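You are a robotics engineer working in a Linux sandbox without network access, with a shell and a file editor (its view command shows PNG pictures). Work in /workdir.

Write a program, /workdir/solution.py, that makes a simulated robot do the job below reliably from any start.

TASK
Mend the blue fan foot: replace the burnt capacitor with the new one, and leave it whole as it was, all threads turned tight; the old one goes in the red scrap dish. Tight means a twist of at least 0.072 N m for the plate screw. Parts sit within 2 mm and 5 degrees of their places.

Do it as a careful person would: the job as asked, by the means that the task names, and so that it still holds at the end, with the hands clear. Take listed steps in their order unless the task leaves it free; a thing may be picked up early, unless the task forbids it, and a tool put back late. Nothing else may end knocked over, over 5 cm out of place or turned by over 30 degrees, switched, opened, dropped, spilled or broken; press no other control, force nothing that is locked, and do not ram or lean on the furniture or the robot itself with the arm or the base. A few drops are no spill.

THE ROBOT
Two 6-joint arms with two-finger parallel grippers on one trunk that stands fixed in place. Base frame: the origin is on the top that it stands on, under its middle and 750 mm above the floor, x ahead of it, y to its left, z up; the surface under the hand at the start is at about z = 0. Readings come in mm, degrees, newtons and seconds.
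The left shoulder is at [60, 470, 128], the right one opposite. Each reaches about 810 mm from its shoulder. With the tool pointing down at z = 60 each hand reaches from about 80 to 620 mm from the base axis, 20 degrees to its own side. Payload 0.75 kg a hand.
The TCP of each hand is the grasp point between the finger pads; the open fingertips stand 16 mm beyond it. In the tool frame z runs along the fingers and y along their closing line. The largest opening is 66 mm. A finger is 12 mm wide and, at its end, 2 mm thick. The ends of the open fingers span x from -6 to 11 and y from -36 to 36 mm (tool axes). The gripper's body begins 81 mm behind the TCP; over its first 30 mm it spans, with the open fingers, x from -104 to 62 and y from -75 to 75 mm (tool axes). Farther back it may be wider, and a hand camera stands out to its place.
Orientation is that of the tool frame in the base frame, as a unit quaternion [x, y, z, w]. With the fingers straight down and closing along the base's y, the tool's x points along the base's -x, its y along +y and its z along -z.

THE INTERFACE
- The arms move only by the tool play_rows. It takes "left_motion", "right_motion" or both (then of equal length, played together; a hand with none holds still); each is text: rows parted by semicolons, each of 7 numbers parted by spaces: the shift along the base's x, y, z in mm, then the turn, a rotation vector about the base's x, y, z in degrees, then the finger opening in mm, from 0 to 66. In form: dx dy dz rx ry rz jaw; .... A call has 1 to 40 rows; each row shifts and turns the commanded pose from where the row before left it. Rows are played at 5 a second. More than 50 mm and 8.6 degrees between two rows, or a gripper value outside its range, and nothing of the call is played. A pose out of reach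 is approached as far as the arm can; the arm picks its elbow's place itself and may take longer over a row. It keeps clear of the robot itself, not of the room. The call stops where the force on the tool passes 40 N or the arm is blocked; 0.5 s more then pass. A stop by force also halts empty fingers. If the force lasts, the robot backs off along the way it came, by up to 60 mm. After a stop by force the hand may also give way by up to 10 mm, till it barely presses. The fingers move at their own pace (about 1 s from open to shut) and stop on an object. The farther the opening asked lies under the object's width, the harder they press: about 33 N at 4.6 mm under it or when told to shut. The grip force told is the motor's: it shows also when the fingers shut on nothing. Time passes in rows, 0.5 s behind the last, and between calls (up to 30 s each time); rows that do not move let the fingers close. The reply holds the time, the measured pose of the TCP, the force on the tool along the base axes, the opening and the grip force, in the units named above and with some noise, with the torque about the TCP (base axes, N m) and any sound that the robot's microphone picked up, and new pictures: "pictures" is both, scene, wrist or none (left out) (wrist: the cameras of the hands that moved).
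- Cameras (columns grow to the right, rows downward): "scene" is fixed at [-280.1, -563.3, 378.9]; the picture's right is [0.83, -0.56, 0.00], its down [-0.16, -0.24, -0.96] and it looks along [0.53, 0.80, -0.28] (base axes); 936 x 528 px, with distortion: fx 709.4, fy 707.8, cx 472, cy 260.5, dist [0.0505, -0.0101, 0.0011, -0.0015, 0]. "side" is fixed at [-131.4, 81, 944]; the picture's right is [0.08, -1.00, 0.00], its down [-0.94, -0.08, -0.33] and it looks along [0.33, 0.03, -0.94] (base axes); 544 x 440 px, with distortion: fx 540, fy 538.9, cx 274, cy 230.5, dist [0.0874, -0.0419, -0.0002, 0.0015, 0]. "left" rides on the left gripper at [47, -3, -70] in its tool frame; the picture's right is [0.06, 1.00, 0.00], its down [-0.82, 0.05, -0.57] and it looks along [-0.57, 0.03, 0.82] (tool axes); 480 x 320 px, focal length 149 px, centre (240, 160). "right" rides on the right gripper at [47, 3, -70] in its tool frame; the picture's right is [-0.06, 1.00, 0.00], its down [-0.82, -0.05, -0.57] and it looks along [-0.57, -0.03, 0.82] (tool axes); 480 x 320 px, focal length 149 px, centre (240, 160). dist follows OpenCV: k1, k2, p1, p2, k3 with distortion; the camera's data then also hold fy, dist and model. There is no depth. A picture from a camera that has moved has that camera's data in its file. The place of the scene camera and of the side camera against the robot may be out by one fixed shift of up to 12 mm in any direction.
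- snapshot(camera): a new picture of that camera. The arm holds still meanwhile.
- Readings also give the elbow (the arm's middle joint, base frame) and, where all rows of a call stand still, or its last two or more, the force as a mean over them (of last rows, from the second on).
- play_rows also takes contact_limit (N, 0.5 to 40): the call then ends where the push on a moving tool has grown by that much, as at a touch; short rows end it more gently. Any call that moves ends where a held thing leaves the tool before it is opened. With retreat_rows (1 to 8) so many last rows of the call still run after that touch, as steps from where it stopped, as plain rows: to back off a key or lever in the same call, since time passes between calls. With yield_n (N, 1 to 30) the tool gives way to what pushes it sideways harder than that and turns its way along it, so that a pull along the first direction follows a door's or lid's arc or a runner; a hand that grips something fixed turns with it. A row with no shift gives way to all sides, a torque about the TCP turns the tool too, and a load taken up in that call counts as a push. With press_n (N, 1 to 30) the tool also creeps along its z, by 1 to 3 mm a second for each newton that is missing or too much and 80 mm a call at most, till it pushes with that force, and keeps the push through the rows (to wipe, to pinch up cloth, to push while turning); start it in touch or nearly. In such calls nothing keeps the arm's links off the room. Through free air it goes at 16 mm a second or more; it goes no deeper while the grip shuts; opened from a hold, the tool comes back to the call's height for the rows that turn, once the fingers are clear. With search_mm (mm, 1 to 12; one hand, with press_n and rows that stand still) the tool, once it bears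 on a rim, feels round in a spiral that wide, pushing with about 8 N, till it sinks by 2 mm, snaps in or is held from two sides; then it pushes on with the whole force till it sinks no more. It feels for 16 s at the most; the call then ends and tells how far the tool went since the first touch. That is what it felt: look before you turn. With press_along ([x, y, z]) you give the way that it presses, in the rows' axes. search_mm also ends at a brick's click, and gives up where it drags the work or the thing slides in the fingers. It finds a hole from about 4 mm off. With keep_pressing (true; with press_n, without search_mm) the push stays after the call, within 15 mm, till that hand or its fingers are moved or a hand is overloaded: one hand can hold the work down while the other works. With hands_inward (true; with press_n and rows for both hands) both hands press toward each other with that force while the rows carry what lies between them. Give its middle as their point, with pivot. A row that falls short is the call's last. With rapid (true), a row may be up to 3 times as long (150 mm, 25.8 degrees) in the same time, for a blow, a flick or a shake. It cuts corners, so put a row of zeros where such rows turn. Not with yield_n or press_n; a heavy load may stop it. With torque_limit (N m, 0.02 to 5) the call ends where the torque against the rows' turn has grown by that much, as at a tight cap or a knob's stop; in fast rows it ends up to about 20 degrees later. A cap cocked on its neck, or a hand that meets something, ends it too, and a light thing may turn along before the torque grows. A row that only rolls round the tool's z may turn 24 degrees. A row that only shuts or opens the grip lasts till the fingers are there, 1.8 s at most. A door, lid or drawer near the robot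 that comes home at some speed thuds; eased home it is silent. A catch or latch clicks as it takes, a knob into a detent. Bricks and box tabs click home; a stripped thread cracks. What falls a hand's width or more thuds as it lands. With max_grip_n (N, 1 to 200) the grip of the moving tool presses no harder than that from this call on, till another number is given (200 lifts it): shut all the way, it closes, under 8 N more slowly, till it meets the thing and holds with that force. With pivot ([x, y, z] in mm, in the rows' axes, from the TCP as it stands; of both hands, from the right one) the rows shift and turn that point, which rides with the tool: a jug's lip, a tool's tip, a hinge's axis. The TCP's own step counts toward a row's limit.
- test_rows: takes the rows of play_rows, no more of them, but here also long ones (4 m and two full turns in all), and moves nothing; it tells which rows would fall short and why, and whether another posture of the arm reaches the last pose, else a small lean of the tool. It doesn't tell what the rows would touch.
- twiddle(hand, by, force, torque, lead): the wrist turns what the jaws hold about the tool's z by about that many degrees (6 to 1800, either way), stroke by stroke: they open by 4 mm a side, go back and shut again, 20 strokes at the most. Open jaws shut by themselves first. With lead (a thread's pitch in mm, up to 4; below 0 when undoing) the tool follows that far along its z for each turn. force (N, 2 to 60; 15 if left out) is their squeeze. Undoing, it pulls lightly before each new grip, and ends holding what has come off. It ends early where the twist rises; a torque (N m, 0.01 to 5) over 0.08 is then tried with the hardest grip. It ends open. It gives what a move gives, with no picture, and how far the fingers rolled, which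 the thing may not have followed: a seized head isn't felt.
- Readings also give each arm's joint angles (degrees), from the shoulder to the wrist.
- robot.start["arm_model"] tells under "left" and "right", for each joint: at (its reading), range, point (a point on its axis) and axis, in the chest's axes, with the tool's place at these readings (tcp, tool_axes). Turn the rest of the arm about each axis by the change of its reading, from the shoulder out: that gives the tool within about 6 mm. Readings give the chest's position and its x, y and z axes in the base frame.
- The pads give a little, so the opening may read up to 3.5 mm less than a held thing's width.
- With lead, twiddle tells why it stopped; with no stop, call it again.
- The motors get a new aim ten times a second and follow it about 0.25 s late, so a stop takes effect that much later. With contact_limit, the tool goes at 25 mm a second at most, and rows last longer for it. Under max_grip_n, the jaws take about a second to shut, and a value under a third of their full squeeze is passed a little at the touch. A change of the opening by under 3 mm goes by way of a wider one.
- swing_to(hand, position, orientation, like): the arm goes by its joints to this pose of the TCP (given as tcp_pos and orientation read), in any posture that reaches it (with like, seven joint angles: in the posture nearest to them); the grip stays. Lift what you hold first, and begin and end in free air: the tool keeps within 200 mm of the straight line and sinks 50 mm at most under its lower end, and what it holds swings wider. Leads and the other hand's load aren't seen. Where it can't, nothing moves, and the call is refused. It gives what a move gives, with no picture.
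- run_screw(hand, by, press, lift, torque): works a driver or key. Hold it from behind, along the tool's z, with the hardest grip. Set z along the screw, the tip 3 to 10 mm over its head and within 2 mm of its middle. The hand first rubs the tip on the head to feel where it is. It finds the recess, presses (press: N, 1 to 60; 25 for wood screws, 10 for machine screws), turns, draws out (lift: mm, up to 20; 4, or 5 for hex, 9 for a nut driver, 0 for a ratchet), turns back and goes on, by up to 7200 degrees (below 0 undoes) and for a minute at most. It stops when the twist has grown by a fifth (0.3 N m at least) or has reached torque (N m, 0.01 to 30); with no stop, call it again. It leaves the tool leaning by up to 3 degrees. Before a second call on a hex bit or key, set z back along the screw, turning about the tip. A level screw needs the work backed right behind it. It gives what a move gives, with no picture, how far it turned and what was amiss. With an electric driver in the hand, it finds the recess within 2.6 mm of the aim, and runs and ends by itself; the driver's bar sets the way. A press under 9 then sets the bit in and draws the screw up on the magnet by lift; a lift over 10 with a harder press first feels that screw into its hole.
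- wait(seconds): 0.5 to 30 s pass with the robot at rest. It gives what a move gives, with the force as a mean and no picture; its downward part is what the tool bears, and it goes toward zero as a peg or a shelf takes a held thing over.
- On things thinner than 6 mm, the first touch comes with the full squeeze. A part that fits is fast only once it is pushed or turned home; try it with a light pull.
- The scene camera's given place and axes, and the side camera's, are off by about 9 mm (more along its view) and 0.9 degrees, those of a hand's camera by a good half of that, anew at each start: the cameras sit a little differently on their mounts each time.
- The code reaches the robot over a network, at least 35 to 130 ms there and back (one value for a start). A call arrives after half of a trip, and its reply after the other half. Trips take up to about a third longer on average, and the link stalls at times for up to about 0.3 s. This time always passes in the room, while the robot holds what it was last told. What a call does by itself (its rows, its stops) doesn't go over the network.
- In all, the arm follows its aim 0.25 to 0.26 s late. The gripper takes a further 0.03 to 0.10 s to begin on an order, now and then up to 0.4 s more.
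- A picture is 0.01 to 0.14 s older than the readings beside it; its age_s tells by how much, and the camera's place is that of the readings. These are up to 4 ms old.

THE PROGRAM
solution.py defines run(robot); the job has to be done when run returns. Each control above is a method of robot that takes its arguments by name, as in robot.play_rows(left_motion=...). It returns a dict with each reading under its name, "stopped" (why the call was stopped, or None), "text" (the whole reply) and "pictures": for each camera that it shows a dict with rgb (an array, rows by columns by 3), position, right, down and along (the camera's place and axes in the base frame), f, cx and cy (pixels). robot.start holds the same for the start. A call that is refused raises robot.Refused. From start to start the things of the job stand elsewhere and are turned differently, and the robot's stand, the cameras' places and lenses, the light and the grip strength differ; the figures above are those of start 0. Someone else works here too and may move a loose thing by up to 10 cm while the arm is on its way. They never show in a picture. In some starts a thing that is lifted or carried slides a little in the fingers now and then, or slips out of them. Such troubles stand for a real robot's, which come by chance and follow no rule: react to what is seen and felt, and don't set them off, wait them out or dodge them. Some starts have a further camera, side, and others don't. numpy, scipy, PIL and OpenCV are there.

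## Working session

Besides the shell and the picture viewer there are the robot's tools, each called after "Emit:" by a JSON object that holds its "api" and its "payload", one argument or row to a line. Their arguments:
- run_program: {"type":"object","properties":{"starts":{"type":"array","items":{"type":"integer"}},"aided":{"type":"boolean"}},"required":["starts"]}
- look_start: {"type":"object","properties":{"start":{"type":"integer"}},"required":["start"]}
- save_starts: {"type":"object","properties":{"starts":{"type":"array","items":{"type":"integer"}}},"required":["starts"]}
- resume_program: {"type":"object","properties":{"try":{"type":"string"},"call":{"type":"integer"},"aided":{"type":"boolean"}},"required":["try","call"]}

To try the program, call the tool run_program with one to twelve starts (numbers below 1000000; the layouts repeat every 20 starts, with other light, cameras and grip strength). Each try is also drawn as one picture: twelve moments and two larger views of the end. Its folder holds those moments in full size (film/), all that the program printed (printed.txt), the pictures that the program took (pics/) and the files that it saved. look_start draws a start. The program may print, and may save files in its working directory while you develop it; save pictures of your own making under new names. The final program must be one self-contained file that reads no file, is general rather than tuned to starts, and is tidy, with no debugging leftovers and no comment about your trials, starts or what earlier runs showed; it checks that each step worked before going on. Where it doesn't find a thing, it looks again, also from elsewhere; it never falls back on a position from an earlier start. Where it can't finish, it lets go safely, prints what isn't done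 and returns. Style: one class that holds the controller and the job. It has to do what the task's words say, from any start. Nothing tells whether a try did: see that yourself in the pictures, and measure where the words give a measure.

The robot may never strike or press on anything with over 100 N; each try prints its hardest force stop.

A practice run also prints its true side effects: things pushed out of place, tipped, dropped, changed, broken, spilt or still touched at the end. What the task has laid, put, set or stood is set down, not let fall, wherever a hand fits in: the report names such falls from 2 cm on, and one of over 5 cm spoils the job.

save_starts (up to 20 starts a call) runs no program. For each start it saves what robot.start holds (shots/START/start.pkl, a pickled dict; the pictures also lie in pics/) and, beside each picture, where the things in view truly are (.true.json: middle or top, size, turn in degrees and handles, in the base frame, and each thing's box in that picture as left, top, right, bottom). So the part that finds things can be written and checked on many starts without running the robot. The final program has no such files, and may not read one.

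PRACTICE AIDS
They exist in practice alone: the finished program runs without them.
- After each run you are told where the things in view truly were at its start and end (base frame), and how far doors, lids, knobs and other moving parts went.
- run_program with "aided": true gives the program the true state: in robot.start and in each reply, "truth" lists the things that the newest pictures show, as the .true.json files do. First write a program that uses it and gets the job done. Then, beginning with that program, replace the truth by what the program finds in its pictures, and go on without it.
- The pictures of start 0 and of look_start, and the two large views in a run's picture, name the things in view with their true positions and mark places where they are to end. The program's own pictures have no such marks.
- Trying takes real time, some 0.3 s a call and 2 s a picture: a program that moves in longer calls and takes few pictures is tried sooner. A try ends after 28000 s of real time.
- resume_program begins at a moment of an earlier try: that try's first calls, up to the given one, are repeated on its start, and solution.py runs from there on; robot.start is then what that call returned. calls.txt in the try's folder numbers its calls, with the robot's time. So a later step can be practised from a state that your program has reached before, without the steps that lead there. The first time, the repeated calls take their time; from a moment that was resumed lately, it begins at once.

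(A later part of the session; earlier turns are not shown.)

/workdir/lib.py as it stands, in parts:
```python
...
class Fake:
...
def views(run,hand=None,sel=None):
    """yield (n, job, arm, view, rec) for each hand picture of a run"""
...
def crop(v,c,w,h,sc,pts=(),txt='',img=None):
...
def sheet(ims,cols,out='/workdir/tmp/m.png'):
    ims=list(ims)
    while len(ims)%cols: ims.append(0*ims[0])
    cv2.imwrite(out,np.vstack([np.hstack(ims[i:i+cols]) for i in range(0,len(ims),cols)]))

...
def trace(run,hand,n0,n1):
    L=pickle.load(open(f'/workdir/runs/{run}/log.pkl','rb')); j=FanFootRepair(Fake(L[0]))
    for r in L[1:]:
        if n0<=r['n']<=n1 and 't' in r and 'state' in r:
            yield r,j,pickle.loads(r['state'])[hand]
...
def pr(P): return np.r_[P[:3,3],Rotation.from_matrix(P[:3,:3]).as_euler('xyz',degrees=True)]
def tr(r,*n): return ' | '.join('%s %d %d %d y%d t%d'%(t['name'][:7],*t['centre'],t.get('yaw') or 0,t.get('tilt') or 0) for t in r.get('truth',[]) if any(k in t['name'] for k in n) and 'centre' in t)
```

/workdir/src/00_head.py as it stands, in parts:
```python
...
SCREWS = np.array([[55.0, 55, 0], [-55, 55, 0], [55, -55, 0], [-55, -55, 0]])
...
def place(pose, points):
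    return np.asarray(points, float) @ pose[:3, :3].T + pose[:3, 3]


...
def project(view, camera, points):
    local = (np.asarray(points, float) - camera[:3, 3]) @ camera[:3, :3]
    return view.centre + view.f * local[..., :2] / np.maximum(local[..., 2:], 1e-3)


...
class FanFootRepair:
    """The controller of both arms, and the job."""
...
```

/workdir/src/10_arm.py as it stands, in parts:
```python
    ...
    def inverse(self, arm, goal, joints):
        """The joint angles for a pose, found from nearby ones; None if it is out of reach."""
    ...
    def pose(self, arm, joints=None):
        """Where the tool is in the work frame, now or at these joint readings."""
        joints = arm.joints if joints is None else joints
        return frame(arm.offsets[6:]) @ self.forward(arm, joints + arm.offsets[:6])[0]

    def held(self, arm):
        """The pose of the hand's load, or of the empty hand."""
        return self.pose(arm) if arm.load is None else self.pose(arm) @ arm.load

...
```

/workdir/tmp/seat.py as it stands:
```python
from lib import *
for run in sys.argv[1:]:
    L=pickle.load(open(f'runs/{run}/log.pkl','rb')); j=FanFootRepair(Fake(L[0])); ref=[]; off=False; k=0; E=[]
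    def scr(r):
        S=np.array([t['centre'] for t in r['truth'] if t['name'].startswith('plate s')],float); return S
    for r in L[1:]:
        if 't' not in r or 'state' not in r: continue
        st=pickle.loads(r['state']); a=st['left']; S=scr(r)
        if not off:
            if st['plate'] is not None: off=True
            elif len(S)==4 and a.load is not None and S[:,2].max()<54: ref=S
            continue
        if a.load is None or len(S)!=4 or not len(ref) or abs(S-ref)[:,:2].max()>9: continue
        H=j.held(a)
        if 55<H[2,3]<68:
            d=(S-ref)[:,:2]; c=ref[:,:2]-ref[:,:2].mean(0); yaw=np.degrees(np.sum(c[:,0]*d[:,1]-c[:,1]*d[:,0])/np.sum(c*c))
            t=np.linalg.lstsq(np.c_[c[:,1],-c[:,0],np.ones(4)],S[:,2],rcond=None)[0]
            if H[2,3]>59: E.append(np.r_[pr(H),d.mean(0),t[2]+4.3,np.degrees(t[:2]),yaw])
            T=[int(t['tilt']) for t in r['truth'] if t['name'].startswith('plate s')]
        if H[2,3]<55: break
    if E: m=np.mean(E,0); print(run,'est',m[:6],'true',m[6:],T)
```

```bash
cd /workdir && ./py tmp/seat.py $(ls runs | grep -E '^03[2-4]_') 2>&1 | cut -c1-200; sed -n '/^#17[7-9]/,/^#21[0-2]/p' runs/034_start208/moves.txt | cut -c1-170 | head; cat > tmp/c.py <<'E'
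from lib import *
for r,j,a in trace('034_start208','left',186,210):
    print(r['n'],pr(j.held(a)),a.force,a.opening,tr(r,'bottom','blue'))
E
./py tmp/c.py
```

```text
033_start211 est [ 0.39  0.07 64.12 -0.07 -0.04  0.00] true [ 1.33  0.00 65.22 -0.43  0.08  0.35] [1, 1, 1, 1]
033_start212 est [ 0.63  0.89 64.89  0.40  0.06  0.14] true [-0.88  1.31 65.92  0.13  0.00 -0.08] [0, 0, 0, 0]
034_start200 est [ 0.50  1.15 64.12  0.59 -0.08  0.31] true [ 1.44  0.56 63.86  1.38 -1.09  2.03] [11, 0, 25, 23]
034_start218 est [-0.46  0.58 64.60  0.44  0.14  0.12] true [-1.38  0.25 65.80  0.00  0.00  0.85] [1, 1, 1, 1]
034_start229 est [-0.34  1.27 64.48  0.64  0.37 -0.04] true [-1.67  2.00 65.63  0.51  0.19  0.01] [15, 0, 0, 20]
034_start234 est [-0.25  0.07 64.61  0.35  0.17 -0.32] true [ 1.40  0.90 65.75  0.15  0.47 -0.20] [0, 0, 0, 0]
034_start239 est [-0.77  1.02 63.30  0.79  0.47 -0.26] true [-0.88  0.50 63.93  1.42  0.43  0.07] [1, 1, 0, 0]
#179 left [ 0.00 -3.30 83.00] [-0.51 -0.14  0.86 -0.10  0.01 -0.22] [ 0.04 -0.74 -1.08] [-0.90  3.60  0.60]
#196 left [ 0.00 -3.30 89.00] [-0.01 -0.54 -4.64  0.15 -0.01 -0.22] [ 0.03 -0.95 -1.16] [-0.30 -2.00 -2.30]
#209 left [ 0.32 -4.44 97.88] [-0.20 -1.26 -2.50 -0.15  0.04  0.01] [ 0.03 -0.95 -1.16] [ 0.60 -3.60  0.60]
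#214 left [53.73 52.28 81.90] [-0.32  0.67  3.38 -0.28 -0.04 -0.02] [ 0.04 -1.04 -0.99] [-1.60  3.10 -0.60]
186 [ 0.01  1.23 49.15 -0.57 -0.17 -0.35] [ 2.60 -3.00  1.90] 13.8 bottom  187 -36 55 y-88 t0 | blue fa 186 -36 30 y-88 t0 | blue wo 390 -405 29 y0 t0
187 [-0.26  2.46 49.27 -0.27 -0.12 -0.29] [-0.80  0.70 -3.80] 13.8 bottom  186 -35 55 y-88 t0 | blue fa 186 -36 30 y-88 t0 | blue wo 390 -405 29 y0 t0
188 [-0.57  2.28 51.75 -0.14 -0.08 -0.24] [-1.00  3.60 -2.60] 13.8 bottom  186 -35 57 y-88 t0 | blue fa 186 -36 30 y-88 t0 | blue wo 390 -405 29 y0 t0
189 [-0.47  2.42 54.27  0.06 -0.05 -0.23] [-0.60  4.80 -4.00] 13.8 bottom  186 -35 60 y-88 t0 | blue fa 186 -36 30 y-88 t0 | blue wo 390 -405 29 y0 t0
190 [-0.29  2.50 56.70  0.34  0.01 -0.21] [-1.50  5.80 -4.40] 13.8 bottom  186 -35 62 y-88 t2 | blue fa 186 -36 31 y-88 t0 | blue wo 390 -405 29 y0 t0
191 [-0.40  2.07 58.49  0.40  0.03 -0.29] [-1.80  6.60 -4.20] 13.8 bottom  186 -35 64 y-88 t3 | blue fa 186 -36 31 y-88 t0 | blue wo 390 -405 29 y0 t0
192 [-0.22  1.43 61.88  0.39  0.02 -0.28] [-2.60  5.40 -4.60] 13.8 bottom  186 -36 67 y-88 t6 | blue fa 186 -36 31 y-88 t0 | blue wo 390 -405 29 y0 t0
193 [-0.35  0.54 65.48  0.40  0.04 -0.30] [-2.40  6.70 -5.50] 13.8 bottom  186 -36 70 y-88 t9 | blue fa 186 -36 31 y-88 t1 | blue wo 390 -405 29 y0 t0
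194 [-0.18 -0.00 67.78  0.36  0.06 -0.28] [-3.10  5.00 -4.90] 13.8 bottom  186 -37 73 y-88 t11 | blue fa 186 -36 31 y-88 t1 | blue wo 390 -405 29 y0 t0
195 [-0.18 -0.12 67.88  0.36  0.05 -0.28] [-1.50  5.30 -4.80] 13.8 bottom  186 -37 73 y-88 t11 | blue fa 186 -36 31 y-88 t1 | blue wo 390 -405 29 y0 t0
196 [ 0.00 -0.49 66.37  0.15 -0.01 -0.22] [-0.30 -2.00 -2.30] 13.8 bottom  187 -37 71 y-88 t11 | blue fa 186 -36 30 y-88 t0 | blue wo 390 -405 29 y0 t0
197 [-0.09 -0.17 61.77  0.10 -0.02 -0.22] [ 0.90 -4.50 -0.20] 13.8 bottom  186 -37 66 y-88 t10 | blue fa 186 -36 30 y-88 t0 | blue wo 390 -405 29 y0 t0
198 [ 0.03 -0.35 59.96 -0.07 -0.09 -0.23] [ 0.50 -3.90 -0.90] 13.8 bottom  187 -37 64 y-88 t9 | blue fa 186 -36 30 y-88 t0 | blue wo 390 -405 29 y0 t0
199 [ 0.22  0.05 56.48 -0.15 -0.09 -0.21] [ 1.20 -4.50  0.90] 13.8 bottom  186 -37 61 y-88 t6 | blue fa 186 -36 30 y-88 t0 | blue wo 390 -405 29 y0 t0
200 [ 0.22  0.04 56.46 -0.20 -0.10 -0.21] [ 0.20 -4.80  0.70] 13.8 bottom  187 -37 61 y-88 t6 | blue fa 186 -36 30 y-88 t0 | blue wo 390 -405 29 y0 t0
201 [-0.43  1.07 52.27 -0.14 -0.07 -0.24] [ 0.40 -4.40 -1.10] 13.8 bottom  186 -36 57 y-88 t2 | blue fa 186 -36 30 y-88 t0 | blue wo 390 -405 29 y0 t0
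202 [-0.30  1.76 49.86 -0.13 -0.08 -0.23] [ 2.00 -5.80  2.10] 13.8 bottom  186 -35 55 y-88 t0 | blue fa 186 -36 30 y-88 t0 | blue wo 390 -405 29 y0 t0
203 [-0.29  1.99 49.97 -0.06 -0.09 -0.24] [-1.20  4.00 -2.10] 13.8 bottom  186 -35 55 y-88 t0 | blue fa 186 -36 30 y-88 t0 | blue wo 390 -405 29 y0 t0
204 [-0.26  0.57 50.06 -0.17 -0.08 -0.24] [-0.10  5.00 -2.00] 13.8 bottom  186 -36 55 y-88 t0 | blue fa 186 -36 30 y-88 t0 | blue wo 390 -405 29 y0 t0
205 [-0.17  0.26 49.76 -0.17 -0.08 -0.24] [-1.90  7.30  0.90] 13.8 bottom  187 -37 55 y-88 t0 | blue fa 186 -36 30 y-88 t0 | blue wo 390 -405 29 y0 t0
206 [-0.18  0.16 49.76 -0.19 -0.08 -0.24] [0.10 3.00 4.60] 13.8 bottom  187 -37 55 y-88 t0 | blue fa 186 -36 30 y-88 t0 | blue wo 390 -405 29 y0 t0
207 [-0.17  0.14 49.77 -0.17 -0.08 -0.24] [-1.70  3.10  1.50] 13.8 bottom  187 -37 55 y-88 t0 | blue fa 186 -36 30 y-88 t0 | blue wo 390 -405 29 y0 t0
208 [  0.32  -4.44  67.88 179.83   0.57  89.78] [-0.10  0.80  0.10] 21.8 bottom  187 -37 55 y-88 t0 | blue fa 186 -36 30 y-88 t0 | blue wo 390 -405 29 y0 t0
209 [  0.12  -5.69  95.38 179.87   0.72  89.79] [ 0.60 -3.60  0.60] 21.8 bottom  187 -37 55 y-88 t0 | blue fa 186 -36 30 y-88 t0 | blue wo 390 -405 29 y0 t0
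210 [ -0.12  18.51 117.65 179.98   0.19  90.02] [ 0.20 -2.40 -0.70] 65.9 bottom  187 -37 55 y-88 t0 | blue fa 186 -36 30 y-88 t0 | blue wo 390 -405 29 y0 t0
```

```bash
cd /workdir && cat > tmp/c.py <<'E'
from lib import *
for run in sorted(glob.glob('runs/%s_*'%sys.argv[1])):
    L=pickle.load(open(f'{run}/log.pkl','rb')); out=[]; prev=None; last=None; j=FanFootRepair(Fake(L[0])); cnt=0
    for r in L[1:]:
        if 't' not in r or 'state' not in r: continue
        S=[t for t in r.get('truth',[]) if t['name'].startswith('plate s')]
        k=r['call'][1]; st=pickle.loads(r['state'])
        for h in('left','right'):
            if len(k.get(h+'_motion','').split(';'))>=36 and prev and 'torque_limit' not in k:
                p=np.array(r[h+'_tcp_pos'])[:2]
                f=lambda S:min(S,key=lambda t:np.linalg.norm(np.array(t['centre'][:2])-p))
                a,b=f(prev[0]),f(S)
                if last is None or np.linalg.norm(last-p)>30: cnt=0
                last=p; cnt+=1
                d=(b['yaw']-a['yaw']-100)%360+100
                if cnt==1 and a['centre'][2]<49:
                    def e(s):
                        P=j.pose(s[h]); sc=SCREWS[np.argmin(np.linalg.norm(SCREWS[:,:2]-P[:2,3],axis=1))]
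                        return np.r_[place(np.linalg.inv(P),sc+[0,0,52])[:2],P[2,3]-66,s[h].force[2]]
                    out.append((d,run[-3:],h[0],e(prev[1]),e(st)))
        prev=S,st
    for o in out: print(*o)
E
./py tmp/c.py 034 | sort -n
```

```text
177.0 223 l [ 3.21  0.73 -0.68  4.50] [-2.22 -2.13 -0.42  4.60]
263.0 225 l [ 2.98  1.02 -0.60  6.00] [ 5.83  7.89 -0.37  5.10]
296.0 215 r [ 3.02  0.93 -0.66  6.60] [10.79 -2.19 -0.71  8.60]
301.0 200 r [ 3.35  1.10 -1.02  4.10] [ 8.21  0.54 -1.06  9.60]
303.0 218 r [ 2.80  0.23 -0.96  6.80] [ 8.08 -1.08 -0.68  9.80]
304.0 215 l [ 3.56  0.48 -0.69  5.40] [ 2.92  0.64 -0.71  3.70]
306.0 215 r [ 3.13  0.56 -1.08  5.20] [ 8.88 -0.31 -1.44  8.20]
318.0 215 l [ 3.96  0.10 -0.32  5.90] [ 5.94  2.46 -0.83  4.80]
319.0 222 l [ 3.69  1.05 -1.11  5.30] [ 1.53  1.57 -1.03  3.40]
329.0 229 l [ 3.43  2.53 -0.34  4.90] [ 3.40  2.40 -0.28  3.60]
338.0 239 r [ 2.54 -0.66 -0.59  4.30] [ 4.87 -0.57 -1.16  7.70]
341.0 208 r [ 2.39  0.10 -0.93  6.80] [ 4.93 -0.87 -0.96  8.50]
349.0 225 r [ 3.49  0.33 -0.61  3.70] [ 8.46 -0.35 -0.76 10.20]
350.0 213 l [ 3.22  0.58 -0.78  5.30] [ 0.81  0.15 -1.08  2.60]
350.0 223 r [ 2.75  0.81 -1.12  8.40] [ 7.39  0.51 -0.90 10.10]
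351.0 229 r [ 2.50  0.26 -0.72  5.90] [ 5.66 -0.43 -0.63  9.90]
352.0 239 l [ 2.00  1.98 -0.63  3.50] [ 1.74  2.27 -0.62  2.10]
353.0 213 l [ 3.79  0.08 -0.37  4.70] [ 0.56  1.04 -0.49  2.50]
354.0 225 l [ 2.08 -0.26 -0.64  5.40] [ 0.89  1.59 -1.31  2.20]
358.0 200 l [ 3.07  0.19 -0.62  4.50] [ 5.53  1.90 -0.69  3.50]
359.0 201 r [ 2.88  0.63 -0.85  5.20] [ 5.80 -0.45 -0.94  5.70]
359.0 222 r [ 2.42  0.29 -0.52  5.10] [ 4.38  0.13 -0.68  9.90]
360.0 239 l [ 2.65  0.20 -1.17  4.70] [ 0.60  1.27 -0.88  4.90]
361.0 201 l [ 2.74  1.70 -0.81  2.20] [ 2.57  1.91 -0.82  1.40]
363.0 222 r [ 3.00  0.28 -0.89  3.30] [ 7.80 -0.51 -1.44  7.00]
364.0 201 r [ 3.16  1.24 -0.96  4.60] [ 2.69  1.31 -0.95  3.70]
364.0 213 r [ 3.50  0.30 -0.73  4.10] [ 6.89 -0.16 -1.02  9.70]
365.0 234 r [ 2.15  1.54 -0.86  5.60] [ 3.10  1.78 -0.62  5.00]
366.0 201 l [ 2.60  0.53 -1.08  5.10] [ 2.11  1.48 -0.77  6.10]
367.0 223 r [ 1.53  0.22 -0.63  6.30] [ 2.77  0.47 -0.82  3.90]
367.0 234 l [ 2.44  0.14 -0.71  4.90] [-0.20  1.48 -1.19  3.40]
369.0 208 l [ 3.78  0.74 -0.58  3.90] [ 1.55  0.80 -0.86  4.10]
369.0 208 r [ 2.27  0.04 -0.05  4.30] [ 3.58  0.08 -0.41  9.40]
369.0 218 r [ 3.66  1.80 -0.59  1.80] [-2.11  1.66 -0.55  3.30]
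370.0 225 r [ 2.08  1.20 -0.86  3.50] [ 1.98  1.27 -0.95  3.60]
371.0 200 r [ 3.01  0.26 -0.97  5.30] [ 2.66  0.68 -1.03  6.70]
371.0 208 l [ 3.08  1.07 -0.88  5.20] [ 3.60  1.90 -0.79  4.20]
371.0 213 r [ 3.44 -0.09 -0.27 -0.60] [-0.94  0.19 -1.20  3.90]
371.0 234 r [ 3.19  0.03 -0.75  1.70] [ 0.13 -0.28 -0.54  2.70]
372.0 222 l [ 2.51  0.33 -0.27 -0.20] [ 2.45  0.33 -0.47 -0.60]
373.0 218 l [ 2.68  0.24 -0.41  4.80] [ 2.27  2.00 -0.73  2.10]
374.0 223 l [ 2.79 -0.26 -0.68  5.30] [ 0.36 -0.55 -0.97  2.40]
374.0 229 l [ 2.20  1.31 -1.10  3.30] [-2.61 -0.26 -1.11  4.90]
375.0 218 l [ 2.33  0.33 -1.00  1.40] [ 1.05  0.02 -0.49  0.60]
375.0 239 r [ 1.69  0.61 -0.57  5.70] [ 0.77  0.51 -0.47  6.70]
376.0 200 l [ 3.07  0.22 -1.18  2.00] [ 4.18  0.44 -1.06  1.80]
377.0 229 r [ 1.86  1.04 -1.16  6.10] [ 1.96  0.82 -1.25  7.00]
378.0 234 l [ 2.74  0.54 -0.78  1.10] [ 2.08  0.20 -0.79  2.00]
```

```bash
cd /workdir && cat > tmp/c.py <<'E'
from lib import *
ims=[]
for run,n in (('034_start218',332),('034_start229',None),('034_start234',None),('034_start200',None)):
    best=None
    for k,j,a,v,r in views(run,'left'):
        if a.load is not None and abs(a.opening-13.7)<0.8 and np.linalg.norm(j.held(a)[:2,3])<5 and abs(j.held(a)[2,3]-73)<4:
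            best=crop(v,(240,160),480,320,1.6,[project(v,v.camera,place(j.held(a),SCREWS))],f'{run} {k}')
    ims.append(best)
sheet(ims,2)
E
./py tmp/c.py
```

```text
Traceback (most recent call last):
  File "/workdir/tmp/c.py", line 9, in <module>
    sheet(ims,2)
    ~~~~~^^^^^^^
  File "/workdir/lib.py", line 32, in sheet
    cv2.imwrite(out,np.vstack([np.hstack(ims[i:i+cols]) for i in range(0,len(ims),cols)]))
                               ~~~~~~~~~^^^^^^^^^^^^^^^
ValueError: all the input arrays must have same number of dimensions, but the array at index 0 has 1 dimension(s) and the array at index 1 has 3 dimension(s)
```

View /workdir/tmp/m.png

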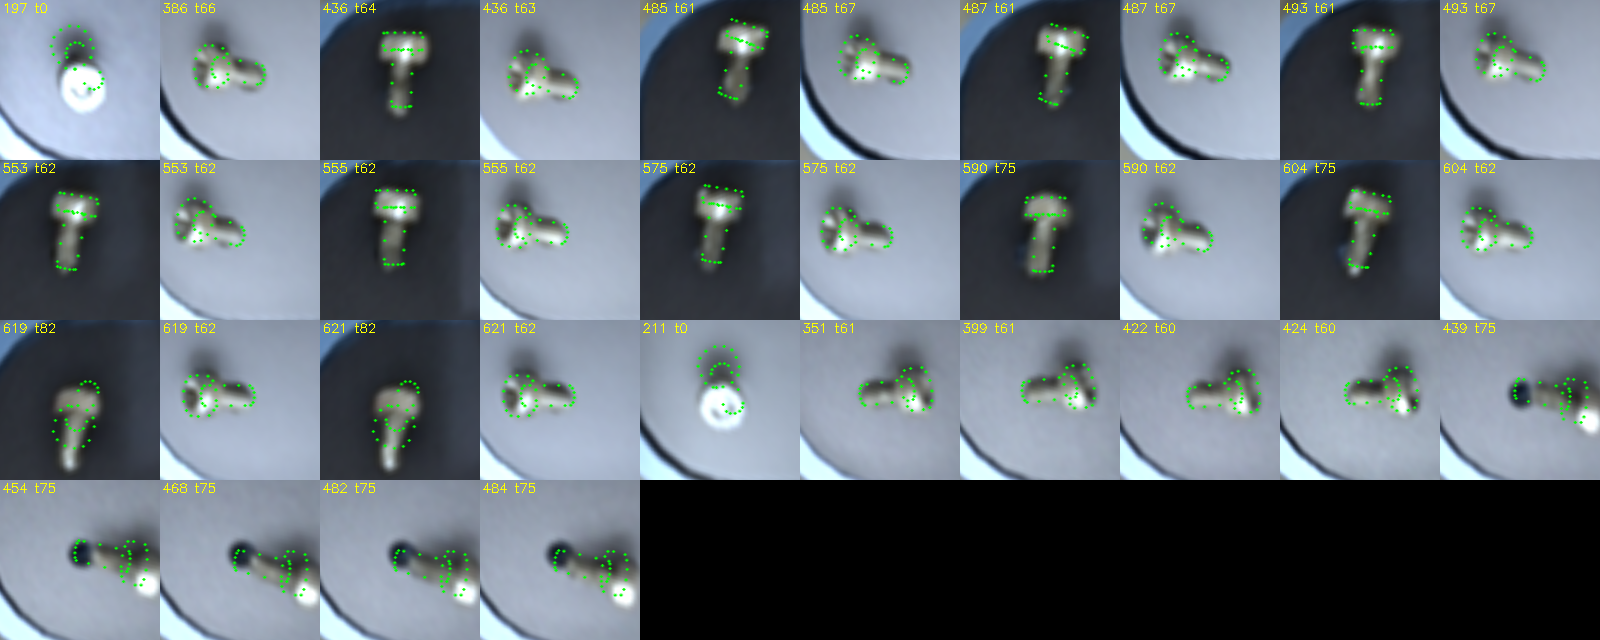

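```bash
cd /workdir && sed -i 's/np.linalg.norm(j.held(a)\[:2,3\])<5 and abs(j.held(a)\[2,3\]-73)<4/np.linalg.norm(j.held(a)[:2,3])<12 and abs(j.held(a)[2,3]-73)<9/' tmp/c.py && ./py tmp/c.py
```

```text
(no output)
```

View /workdir/tmp/m.png

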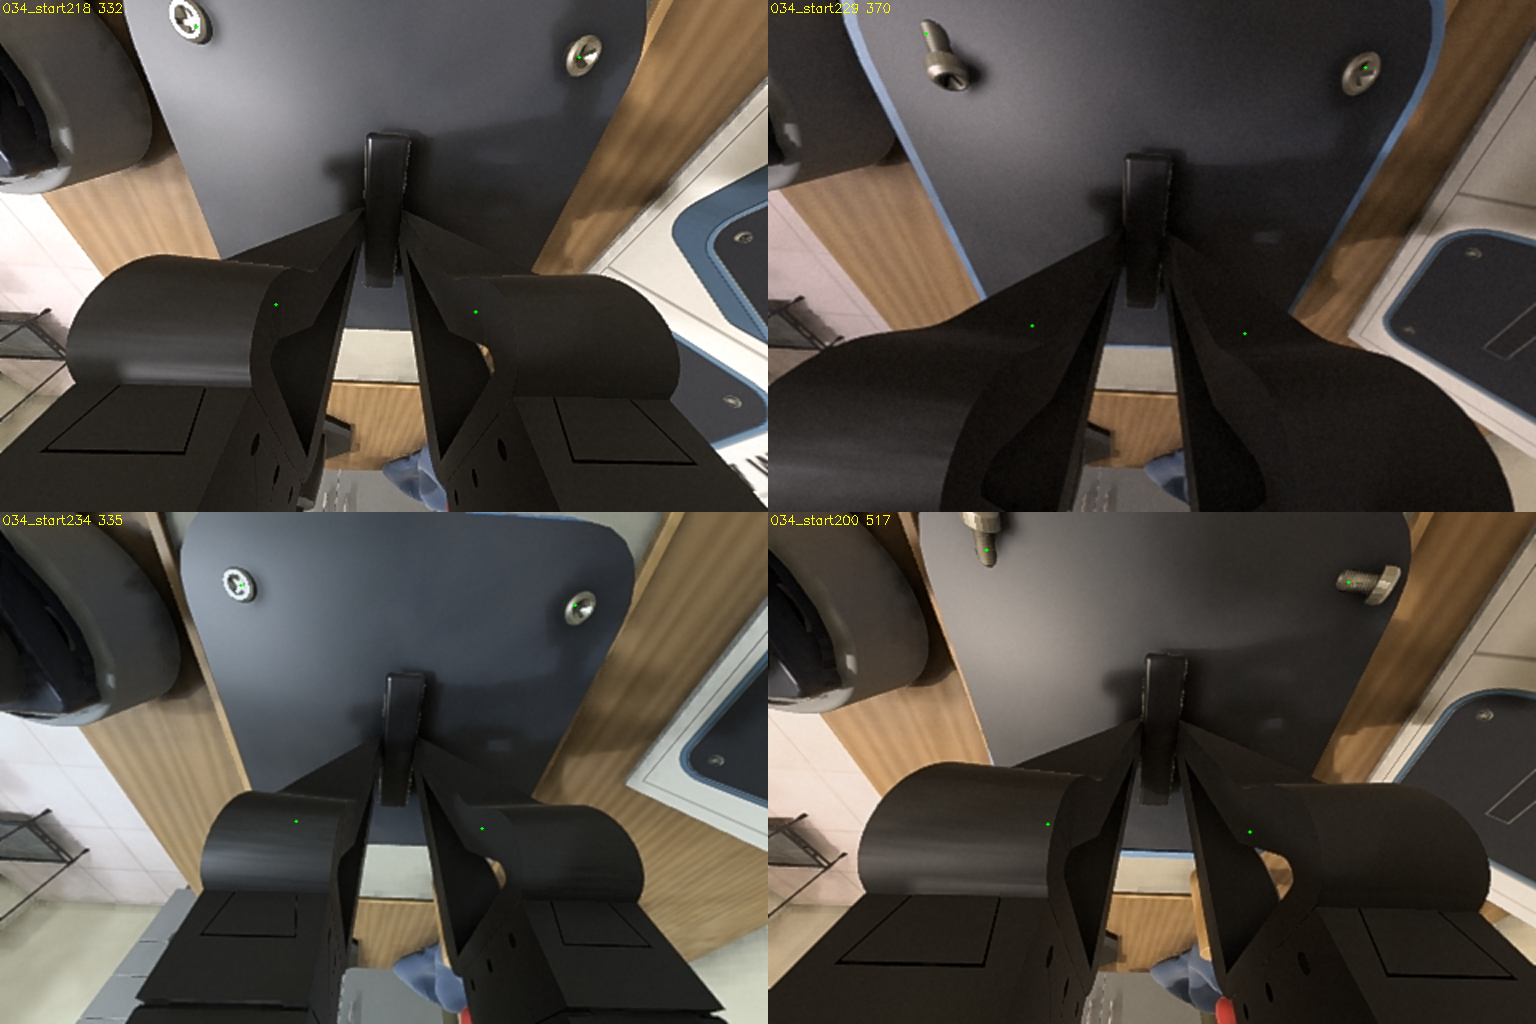

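```bash
cd /workdir && cat > tmp/c.py <<'E'
from lib import *
for run,n0 in (('034_start218',331),('034_start234',334)):
  for r,j,a in trace(run,'left',n0,n0+13):
    k=r['call'][1].get('left_motion','').split(';')[0].split()[:3]
    print(r['n'],pr(j.held(a)),a.force,np.array(k,float),a.slack[:3], (j.inverse(a,a.command,a.joints)-a.joints-a.lead)[:3])
E
./py tmp/c.py
```

```text
331 [-1.04  0.98 69.63  0.61  0.45 -0.25] [ 0.20  0.30 -1.20] [-4.54 -8.25 -2.99] [0.00 0.00 0.00] [ 0.02 -0.23  0.09]
333 [-0.25 -0.21 67.27  0.33  0.11  0.11] [ 0.80 -2.40 -1.70] [-0.32  1.31  2.80] [0.00 0.00 0.00] [-0.27 -0.47  1.03]
334 [-0.66  1.38 61.93  0.54  0.17  0.12] [ 0.40 -3.10 -2.00] [ 2.11  1.73 -2.91] [0.00 0.00 0.00] [-0.39 -0.11  0.59]
335 [-0.53  1.46 58.69  0.40  0.11  0.10] [ 1.40 -3.00 -1.70] [ 1.13 -0.42 -6.40] [0.00 0.00 0.00] [-0.40  0.28  0.32]
336 [ 0.05 -0.12 57.90 -0.11  0.02  0.13] [ 0.10 -1.80 -0.90] [ 0.31 -0.69 -5.41] [0.00 0.00 0.00] [-0.36  0.37  0.37]
337 [ 0.48 -0.91 57.56 -0.33 -0.04  0.15] [-0.50 -0.40 -0.60] [-0.07  0.07 -1.79] [0.00 0.00 0.00] [-0.11  0.25  0.63]
338 [ 0.35  0.52 54.62 -0.04 -0.00  0.15] [ 0.60 -1.40 -1.80] [-2.17  0.08 -0.56] [0.00 0.00 0.00] [-0.10  0.19  0.15]
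339 [ 0.36  0.48 54.40 -0.04 -0.00  0.15] [ 0.80 -0.40 -1.80] [0.00 0.00 0.00] [0.00 0.00 0.00] [0.26 0.08 0.89]
340 [ 0.12  0.71 51.07 -0.13 -0.09  0.31] [ 1.20 -4.40 -1.20] [-3.41  0.22 -2.99] [0.00 0.00 0.00] [0.27 0.30 0.62]
341 [ 0.23  0.56 50.24 -0.29 -0.15  0.28] [ 0.90 -3.40  6.30] [-0.45 -0.32 -3.95] [0.00 0.00 0.00] [ 0.27 -0.22 -0.02]
342 [ 0.07  0.49 50.32 -0.28 -0.24  0.39] [ 1.80 -2.40 -1.00] [ 0.16 -0.78  2.96] [0.00 0.00 0.00] [ 0.21 -0.22 -0.01]
343 [ -1.79  -3.41  68.54 179.66   0.67  90.17] [ 0.60 -3.50 -0.30] [0.00 0.00 0.00] [0.00 0.00 0.00] [ 0.00 -1.14 -3.77]
344 [ -2.02  -3.67  98.16 179.74   0.57  90.15] [ 0.90 -2.00  0.20] [ 1.05 -1.15  7.48] [0.00 0.00 0.00] [-0.27  0.83  0.29]
334 [-1.94  1.53 66.61  0.86  0.26 -0.47] [-0.60  3.00 -3.20] [ 4.87 -6.33 -1.57] [0.00 0.00 0.00] [-0.07 -0.30 -0.10]
336 [-0.15  0.44 66.54  0.55  0.25 -0.29] [ 0.00  2.00 -2.70] [2.56 2.15 1.15] [0.00 0.00 0.00] [-0.02 -0.40  1.05]
337 [ 0.27 -1.00 65.89  0.12  0.11 -0.30] [ 1.10 -3.90 -1.30] [ 0.12  0.96 -4.05] [0.00 0.00 0.00] [-0.00 -0.45  1.44]
338 [ 0.36 -0.61 63.39  0.09  0.12 -0.27] [ 0.40 -2.00 -1.60] [-0.31  0.58 -2.20] [0.00 0.00 0.00] [ 0.20 -0.45  1.51]
339 [ 0.18  0.00 60.60  0.14  0.13 -0.27] [ 1.50 -3.40 -2.20] [-1.67  0.05 -2.85] [0.00 0.00 0.00] [ 0.34 -0.34  1.54]
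340 [-0.18  0.93 56.31  0.20  0.12 -0.29] [ 0.20 -2.40 -1.50] [-1.35 -0.20 -3.95] [0.00 0.00 0.00] [ 0.32 -0.34  0.71]
341 [-0.27  0.93 56.20  0.16  0.12 -0.29] [ 1.00 -2.90 -0.80] [0.00 0.00 0.00] [0.00 0.00 0.00] [ 0.27 -0.32  1.38]
342 [-0.38  0.58 53.99 -0.03  0.11 -0.32] [ 0.50 -2.70 -0.80] [ 0.21  0.76 -3.76] [0.00 0.00 0.00] [ 0.06 -0.13  1.35]
343 [-0.45  0.24 52.08 -0.17  0.06 -0.31] [ 1.10 -1.20 -1.00] [ 1.82  0.21 -3.83] [0.00 0.00 0.00] [-0.07  0.01  1.40]
344 [-0.63  0.53 49.97 -0.21  0.05 -0.31] [ 0.30 -4.90  4.20] [ 0.93  0.16 -3.36] [0.00 0.00 0.00] [-0.08 -0.36  0.76]
345 [-0.65  0.53 49.97 -0.31  0.06 -0.30] [ 1.70 -3.80  1.60] [ 0.12 -0.49  1.84] [0.00 0.00 0.00] [-0.07 -0.28  0.62]
346 [  -0.32   -2.85   67.82 -179.82    0.59   89.27] [ 0.80 -3.60  0.30] [0.00 0.00 0.00] [0.00 0.00 0.00] [-0.00 -1.19 -3.70]
347 [  -0.99   -1.21   94.65 -179.65    0.29   89.07] [-0.60  1.70 -1.30] [-0.23 -3.23 10.01] [0.00 0.00 0.00] [ 0.10  0.91 -0.52]
```

```bash
cd /workdir && cat > tmp/c.py <<'E'
from lib import *
for run,h,n0,n1 in (('034_start218','left',331,340),('034_start234','left',334,343),('034_start218','right',281,296),('034_start218','right',471,482)):
  p=None
  for r,j,a in trace(run,h,n0,n1):
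    if p is not None: print(r['n'],pr(j.held(a))[:3],'dq',(a.joints-p.joints)[:4],'e',(j.inverse(a,p.command,a.joints)-a.joints)[:4], r['call'][1].get(h+'_motion','').count(';')+1)
    p=a
  print()
E
./py tmp/c.py
```

```text
333 [-0.25 -0.21 67.27] dq [ 0.03 -0.02  0.50 -0.20] e [ 0.07 -1.45 -0.69 -0.10] 3
334 [-0.66  1.38 61.93] dq [0.00 0.00 1.03 0.01] e [-0.20 -1.96 -0.20 -0.04] 2
335 [-0.53  1.46 58.69] dq [-0.00 -0.02  0.67 -0.03] e [-0.31 -1.57 -0.27 -0.01] 2
336 [ 0.05 -0.12 57.90] dq [-0.03 -0.04  0.21  0.02] e [-0.29 -1.17 -0.09 -0.04] 2
337 [ 0.48 -0.91 57.56] dq [-0.02  0.01  0.04 -0.02] e [-0.26 -1.13  0.13 -0.03] 2
338 [ 0.35  0.52 54.62] dq [-0.01  0.05  0.48 -0.02] e [-0.02 -1.29 -0.05 -0.02] 2
339 [ 0.36  0.48 54.40] dq [-0.00  0.01  0.02 -0.00] e [-0.02 -1.31 -0.07 -0.02] 2
340 [ 0.12  0.71 51.07] dq [ 0.05 -0.00  0.65 -0.07] e [ 0.29 -1.41  0.04  0.02] 3

336 [-0.15  0.44 66.54] dq [-0.18  0.03 -0.04  0.00] e [ 0.25 -1.19 -0.80 -0.07] 6
337 [ 0.27 -1.00 65.89] dq [ 0.01 -0.03  0.18 -0.05] e [ 0.15 -1.52  0.23 -0.08] 2
338 [ 0.36 -0.61 63.39] dq [-0.03 -0.01  0.50  0.02] e [ 0.19 -1.60  0.30 -0.10] 2
339 [ 0.18  0.00 60.60] dq [0.00 0.00 0.53 0.00] e [ 0.37 -1.61  0.33 -0.11] 2
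340 [-0.18  0.93 56.31] dq [ 0.03  0.00  0.83 -0.02] e [ 0.49 -1.50  0.06 -0.10] 2
341 [-0.27  0.93 56.20] dq [ 0.01 -0.03  0.08  0.00] e [ 0.48 -1.46 -0.02 -0.10] 2
342 [-0.38  0.58 53.99] dq [0.01 0.01 0.41 0.03] e [ 0.43 -1.49  0.32 -0.13] 3
343 [-0.45  0.24 52.08] dq [ 0.02  0.03  0.32 -0.02] e [ 0.21 -1.31  0.38 -0.11] 3

282 [-1.83  1.14 52.41] dq [ 0.74 -0.00  0.51 -0.02] e [ 0.11 -0.53  0.20  0.18] 2
283 [ 2.47 -0.95 50.19] dq [-0.80  0.24  0.17  1.08] e [-0.15 -0.45  0.13  0.28] 2
284 [-0.17 -0.31 48.28] dq [ 0.52  0.11  0.31 -0.20] e [ 0.43 -0.36  0.11  0.05] 2
285 [ 0.00  0.17 45.84] dq [0.07 0.36 0.03 0.08] e [ 0.38 -0.41  0.18  0.32] 2
286 [ 0.68 -0.07 44.63] dq [-0.24  0.18  0.06  0.86] e [-0.15 -0.41  0.17  0.28] 2
287 [ 0.57 -0.28 44.32] dq [ 0.00  0.02  0.02 -0.02] e [-0.15 -0.43  0.15  0.30] 2
288 [ 0.62 -2.62 39.08] dq [-0.02  0.26  0.89  0.84] e [ 0.36 -0.40  0.20  0.25] 3
289 [-0.54 -3.40 35.45] dq [ 0.13  0.48 -0.17 -0.65] e [ 0.40 -0.31 -1.02 -0.03] 3
290 [ 0.34 -0.49 34.97] dq [ 0.05  0.50 -0.58 -0.00] e [ 0.40 -0.28 -0.85  0.04] 3
291 [ 0.97  1.90 33.82] dq [0.12 0.31 0.08 0.90] e [ 0.33 -0.54  0.37  0.45] 3
292 [ 0.42  2.23 33.24] dq [ 0.12 -0.01  0.30  0.59] e [ 0.24 -0.56  0.47  0.23] 3
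293 [-0.34  2.17 32.86] dq [-0.07 -0.02  0.27  1.32] e [-0.58 -0.47  0.53  0.08] 3
294 [-0.23  2.08 32.16] dq [-0.03  0.02  0.27  0.77] e [-0.67 -0.47  0.64 -0.14] 3
295 [-0.22  2.06 31.68] dq [0.01 0.01 0.18 0.45] e [-0.79 -0.45  0.83 -0.05] 3
296 [-0.26  1.96 30.98] dq [-0.00  0.00  0.31  0.87] e [-0.90 -0.43  0.88 -0.36] 3

472 [ 54.36 -56.16  63.37] dq [ 0.07 -0.10  0.91  0.00] e [ 0.36 -1.62 -0.48  0.09] 2
473 [ 54.82 -54.57  60.94] dq [-0.03 -0.05  0.53  0.08] e [ 0.29 -1.34 -0.55  0.01] 2
474 [ 54.93 -55.15  58.61] dq [-0.02 -0.01  0.46 -0.04] e [-0.06 -1.39 -0.54  0.05] 2
475 [ 55.61 -54.81  58.43] dq [-0.10 -0.04  0.09  0.04] e [ 0.03 -1.32 -0.34  0.01] 2
476 [ 55.46 -54.65  58.33] dq [ 0.04 -0.01  0.04 -0.01] e [ 0.50 -1.36 -0.14  0.02] 2
477 [ 54.23 -55.07  56.11] dq [ 0.15  0.03  0.38 -0.04] e [ 0.60 -1.46 -0.29  0.06] 2
478 [ 53.94 -55.08  56.09] dq [ 0.05 -0.03  0.05 -0.01] e [ 0.55 -1.43 -0.34  0.07] 2
479 [ 53.72 -55.39  53.12] dq [ 0.00 -0.03  0.61  0.01] e [ 0.13 -1.59 -0.28  0.06] 3
480 [ 54.40 -54.84  52.03] dq [-0.05 -0.03  0.25  0.00] e [ 0.09 -1.39 -0.26  0.06] 3
481 [ 54.64 -54.72  51.94] dq [ 0.00 -0.02  0.05 -0.03] e [ 0.03 -1.33 -0.02  0.09] 3
482 [ 55.28 -54.49  51.49] dq [-0.02 -0.28  0.48 -0.05] e [ 0.02 -1.06 -0.22  0.14] 3
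```

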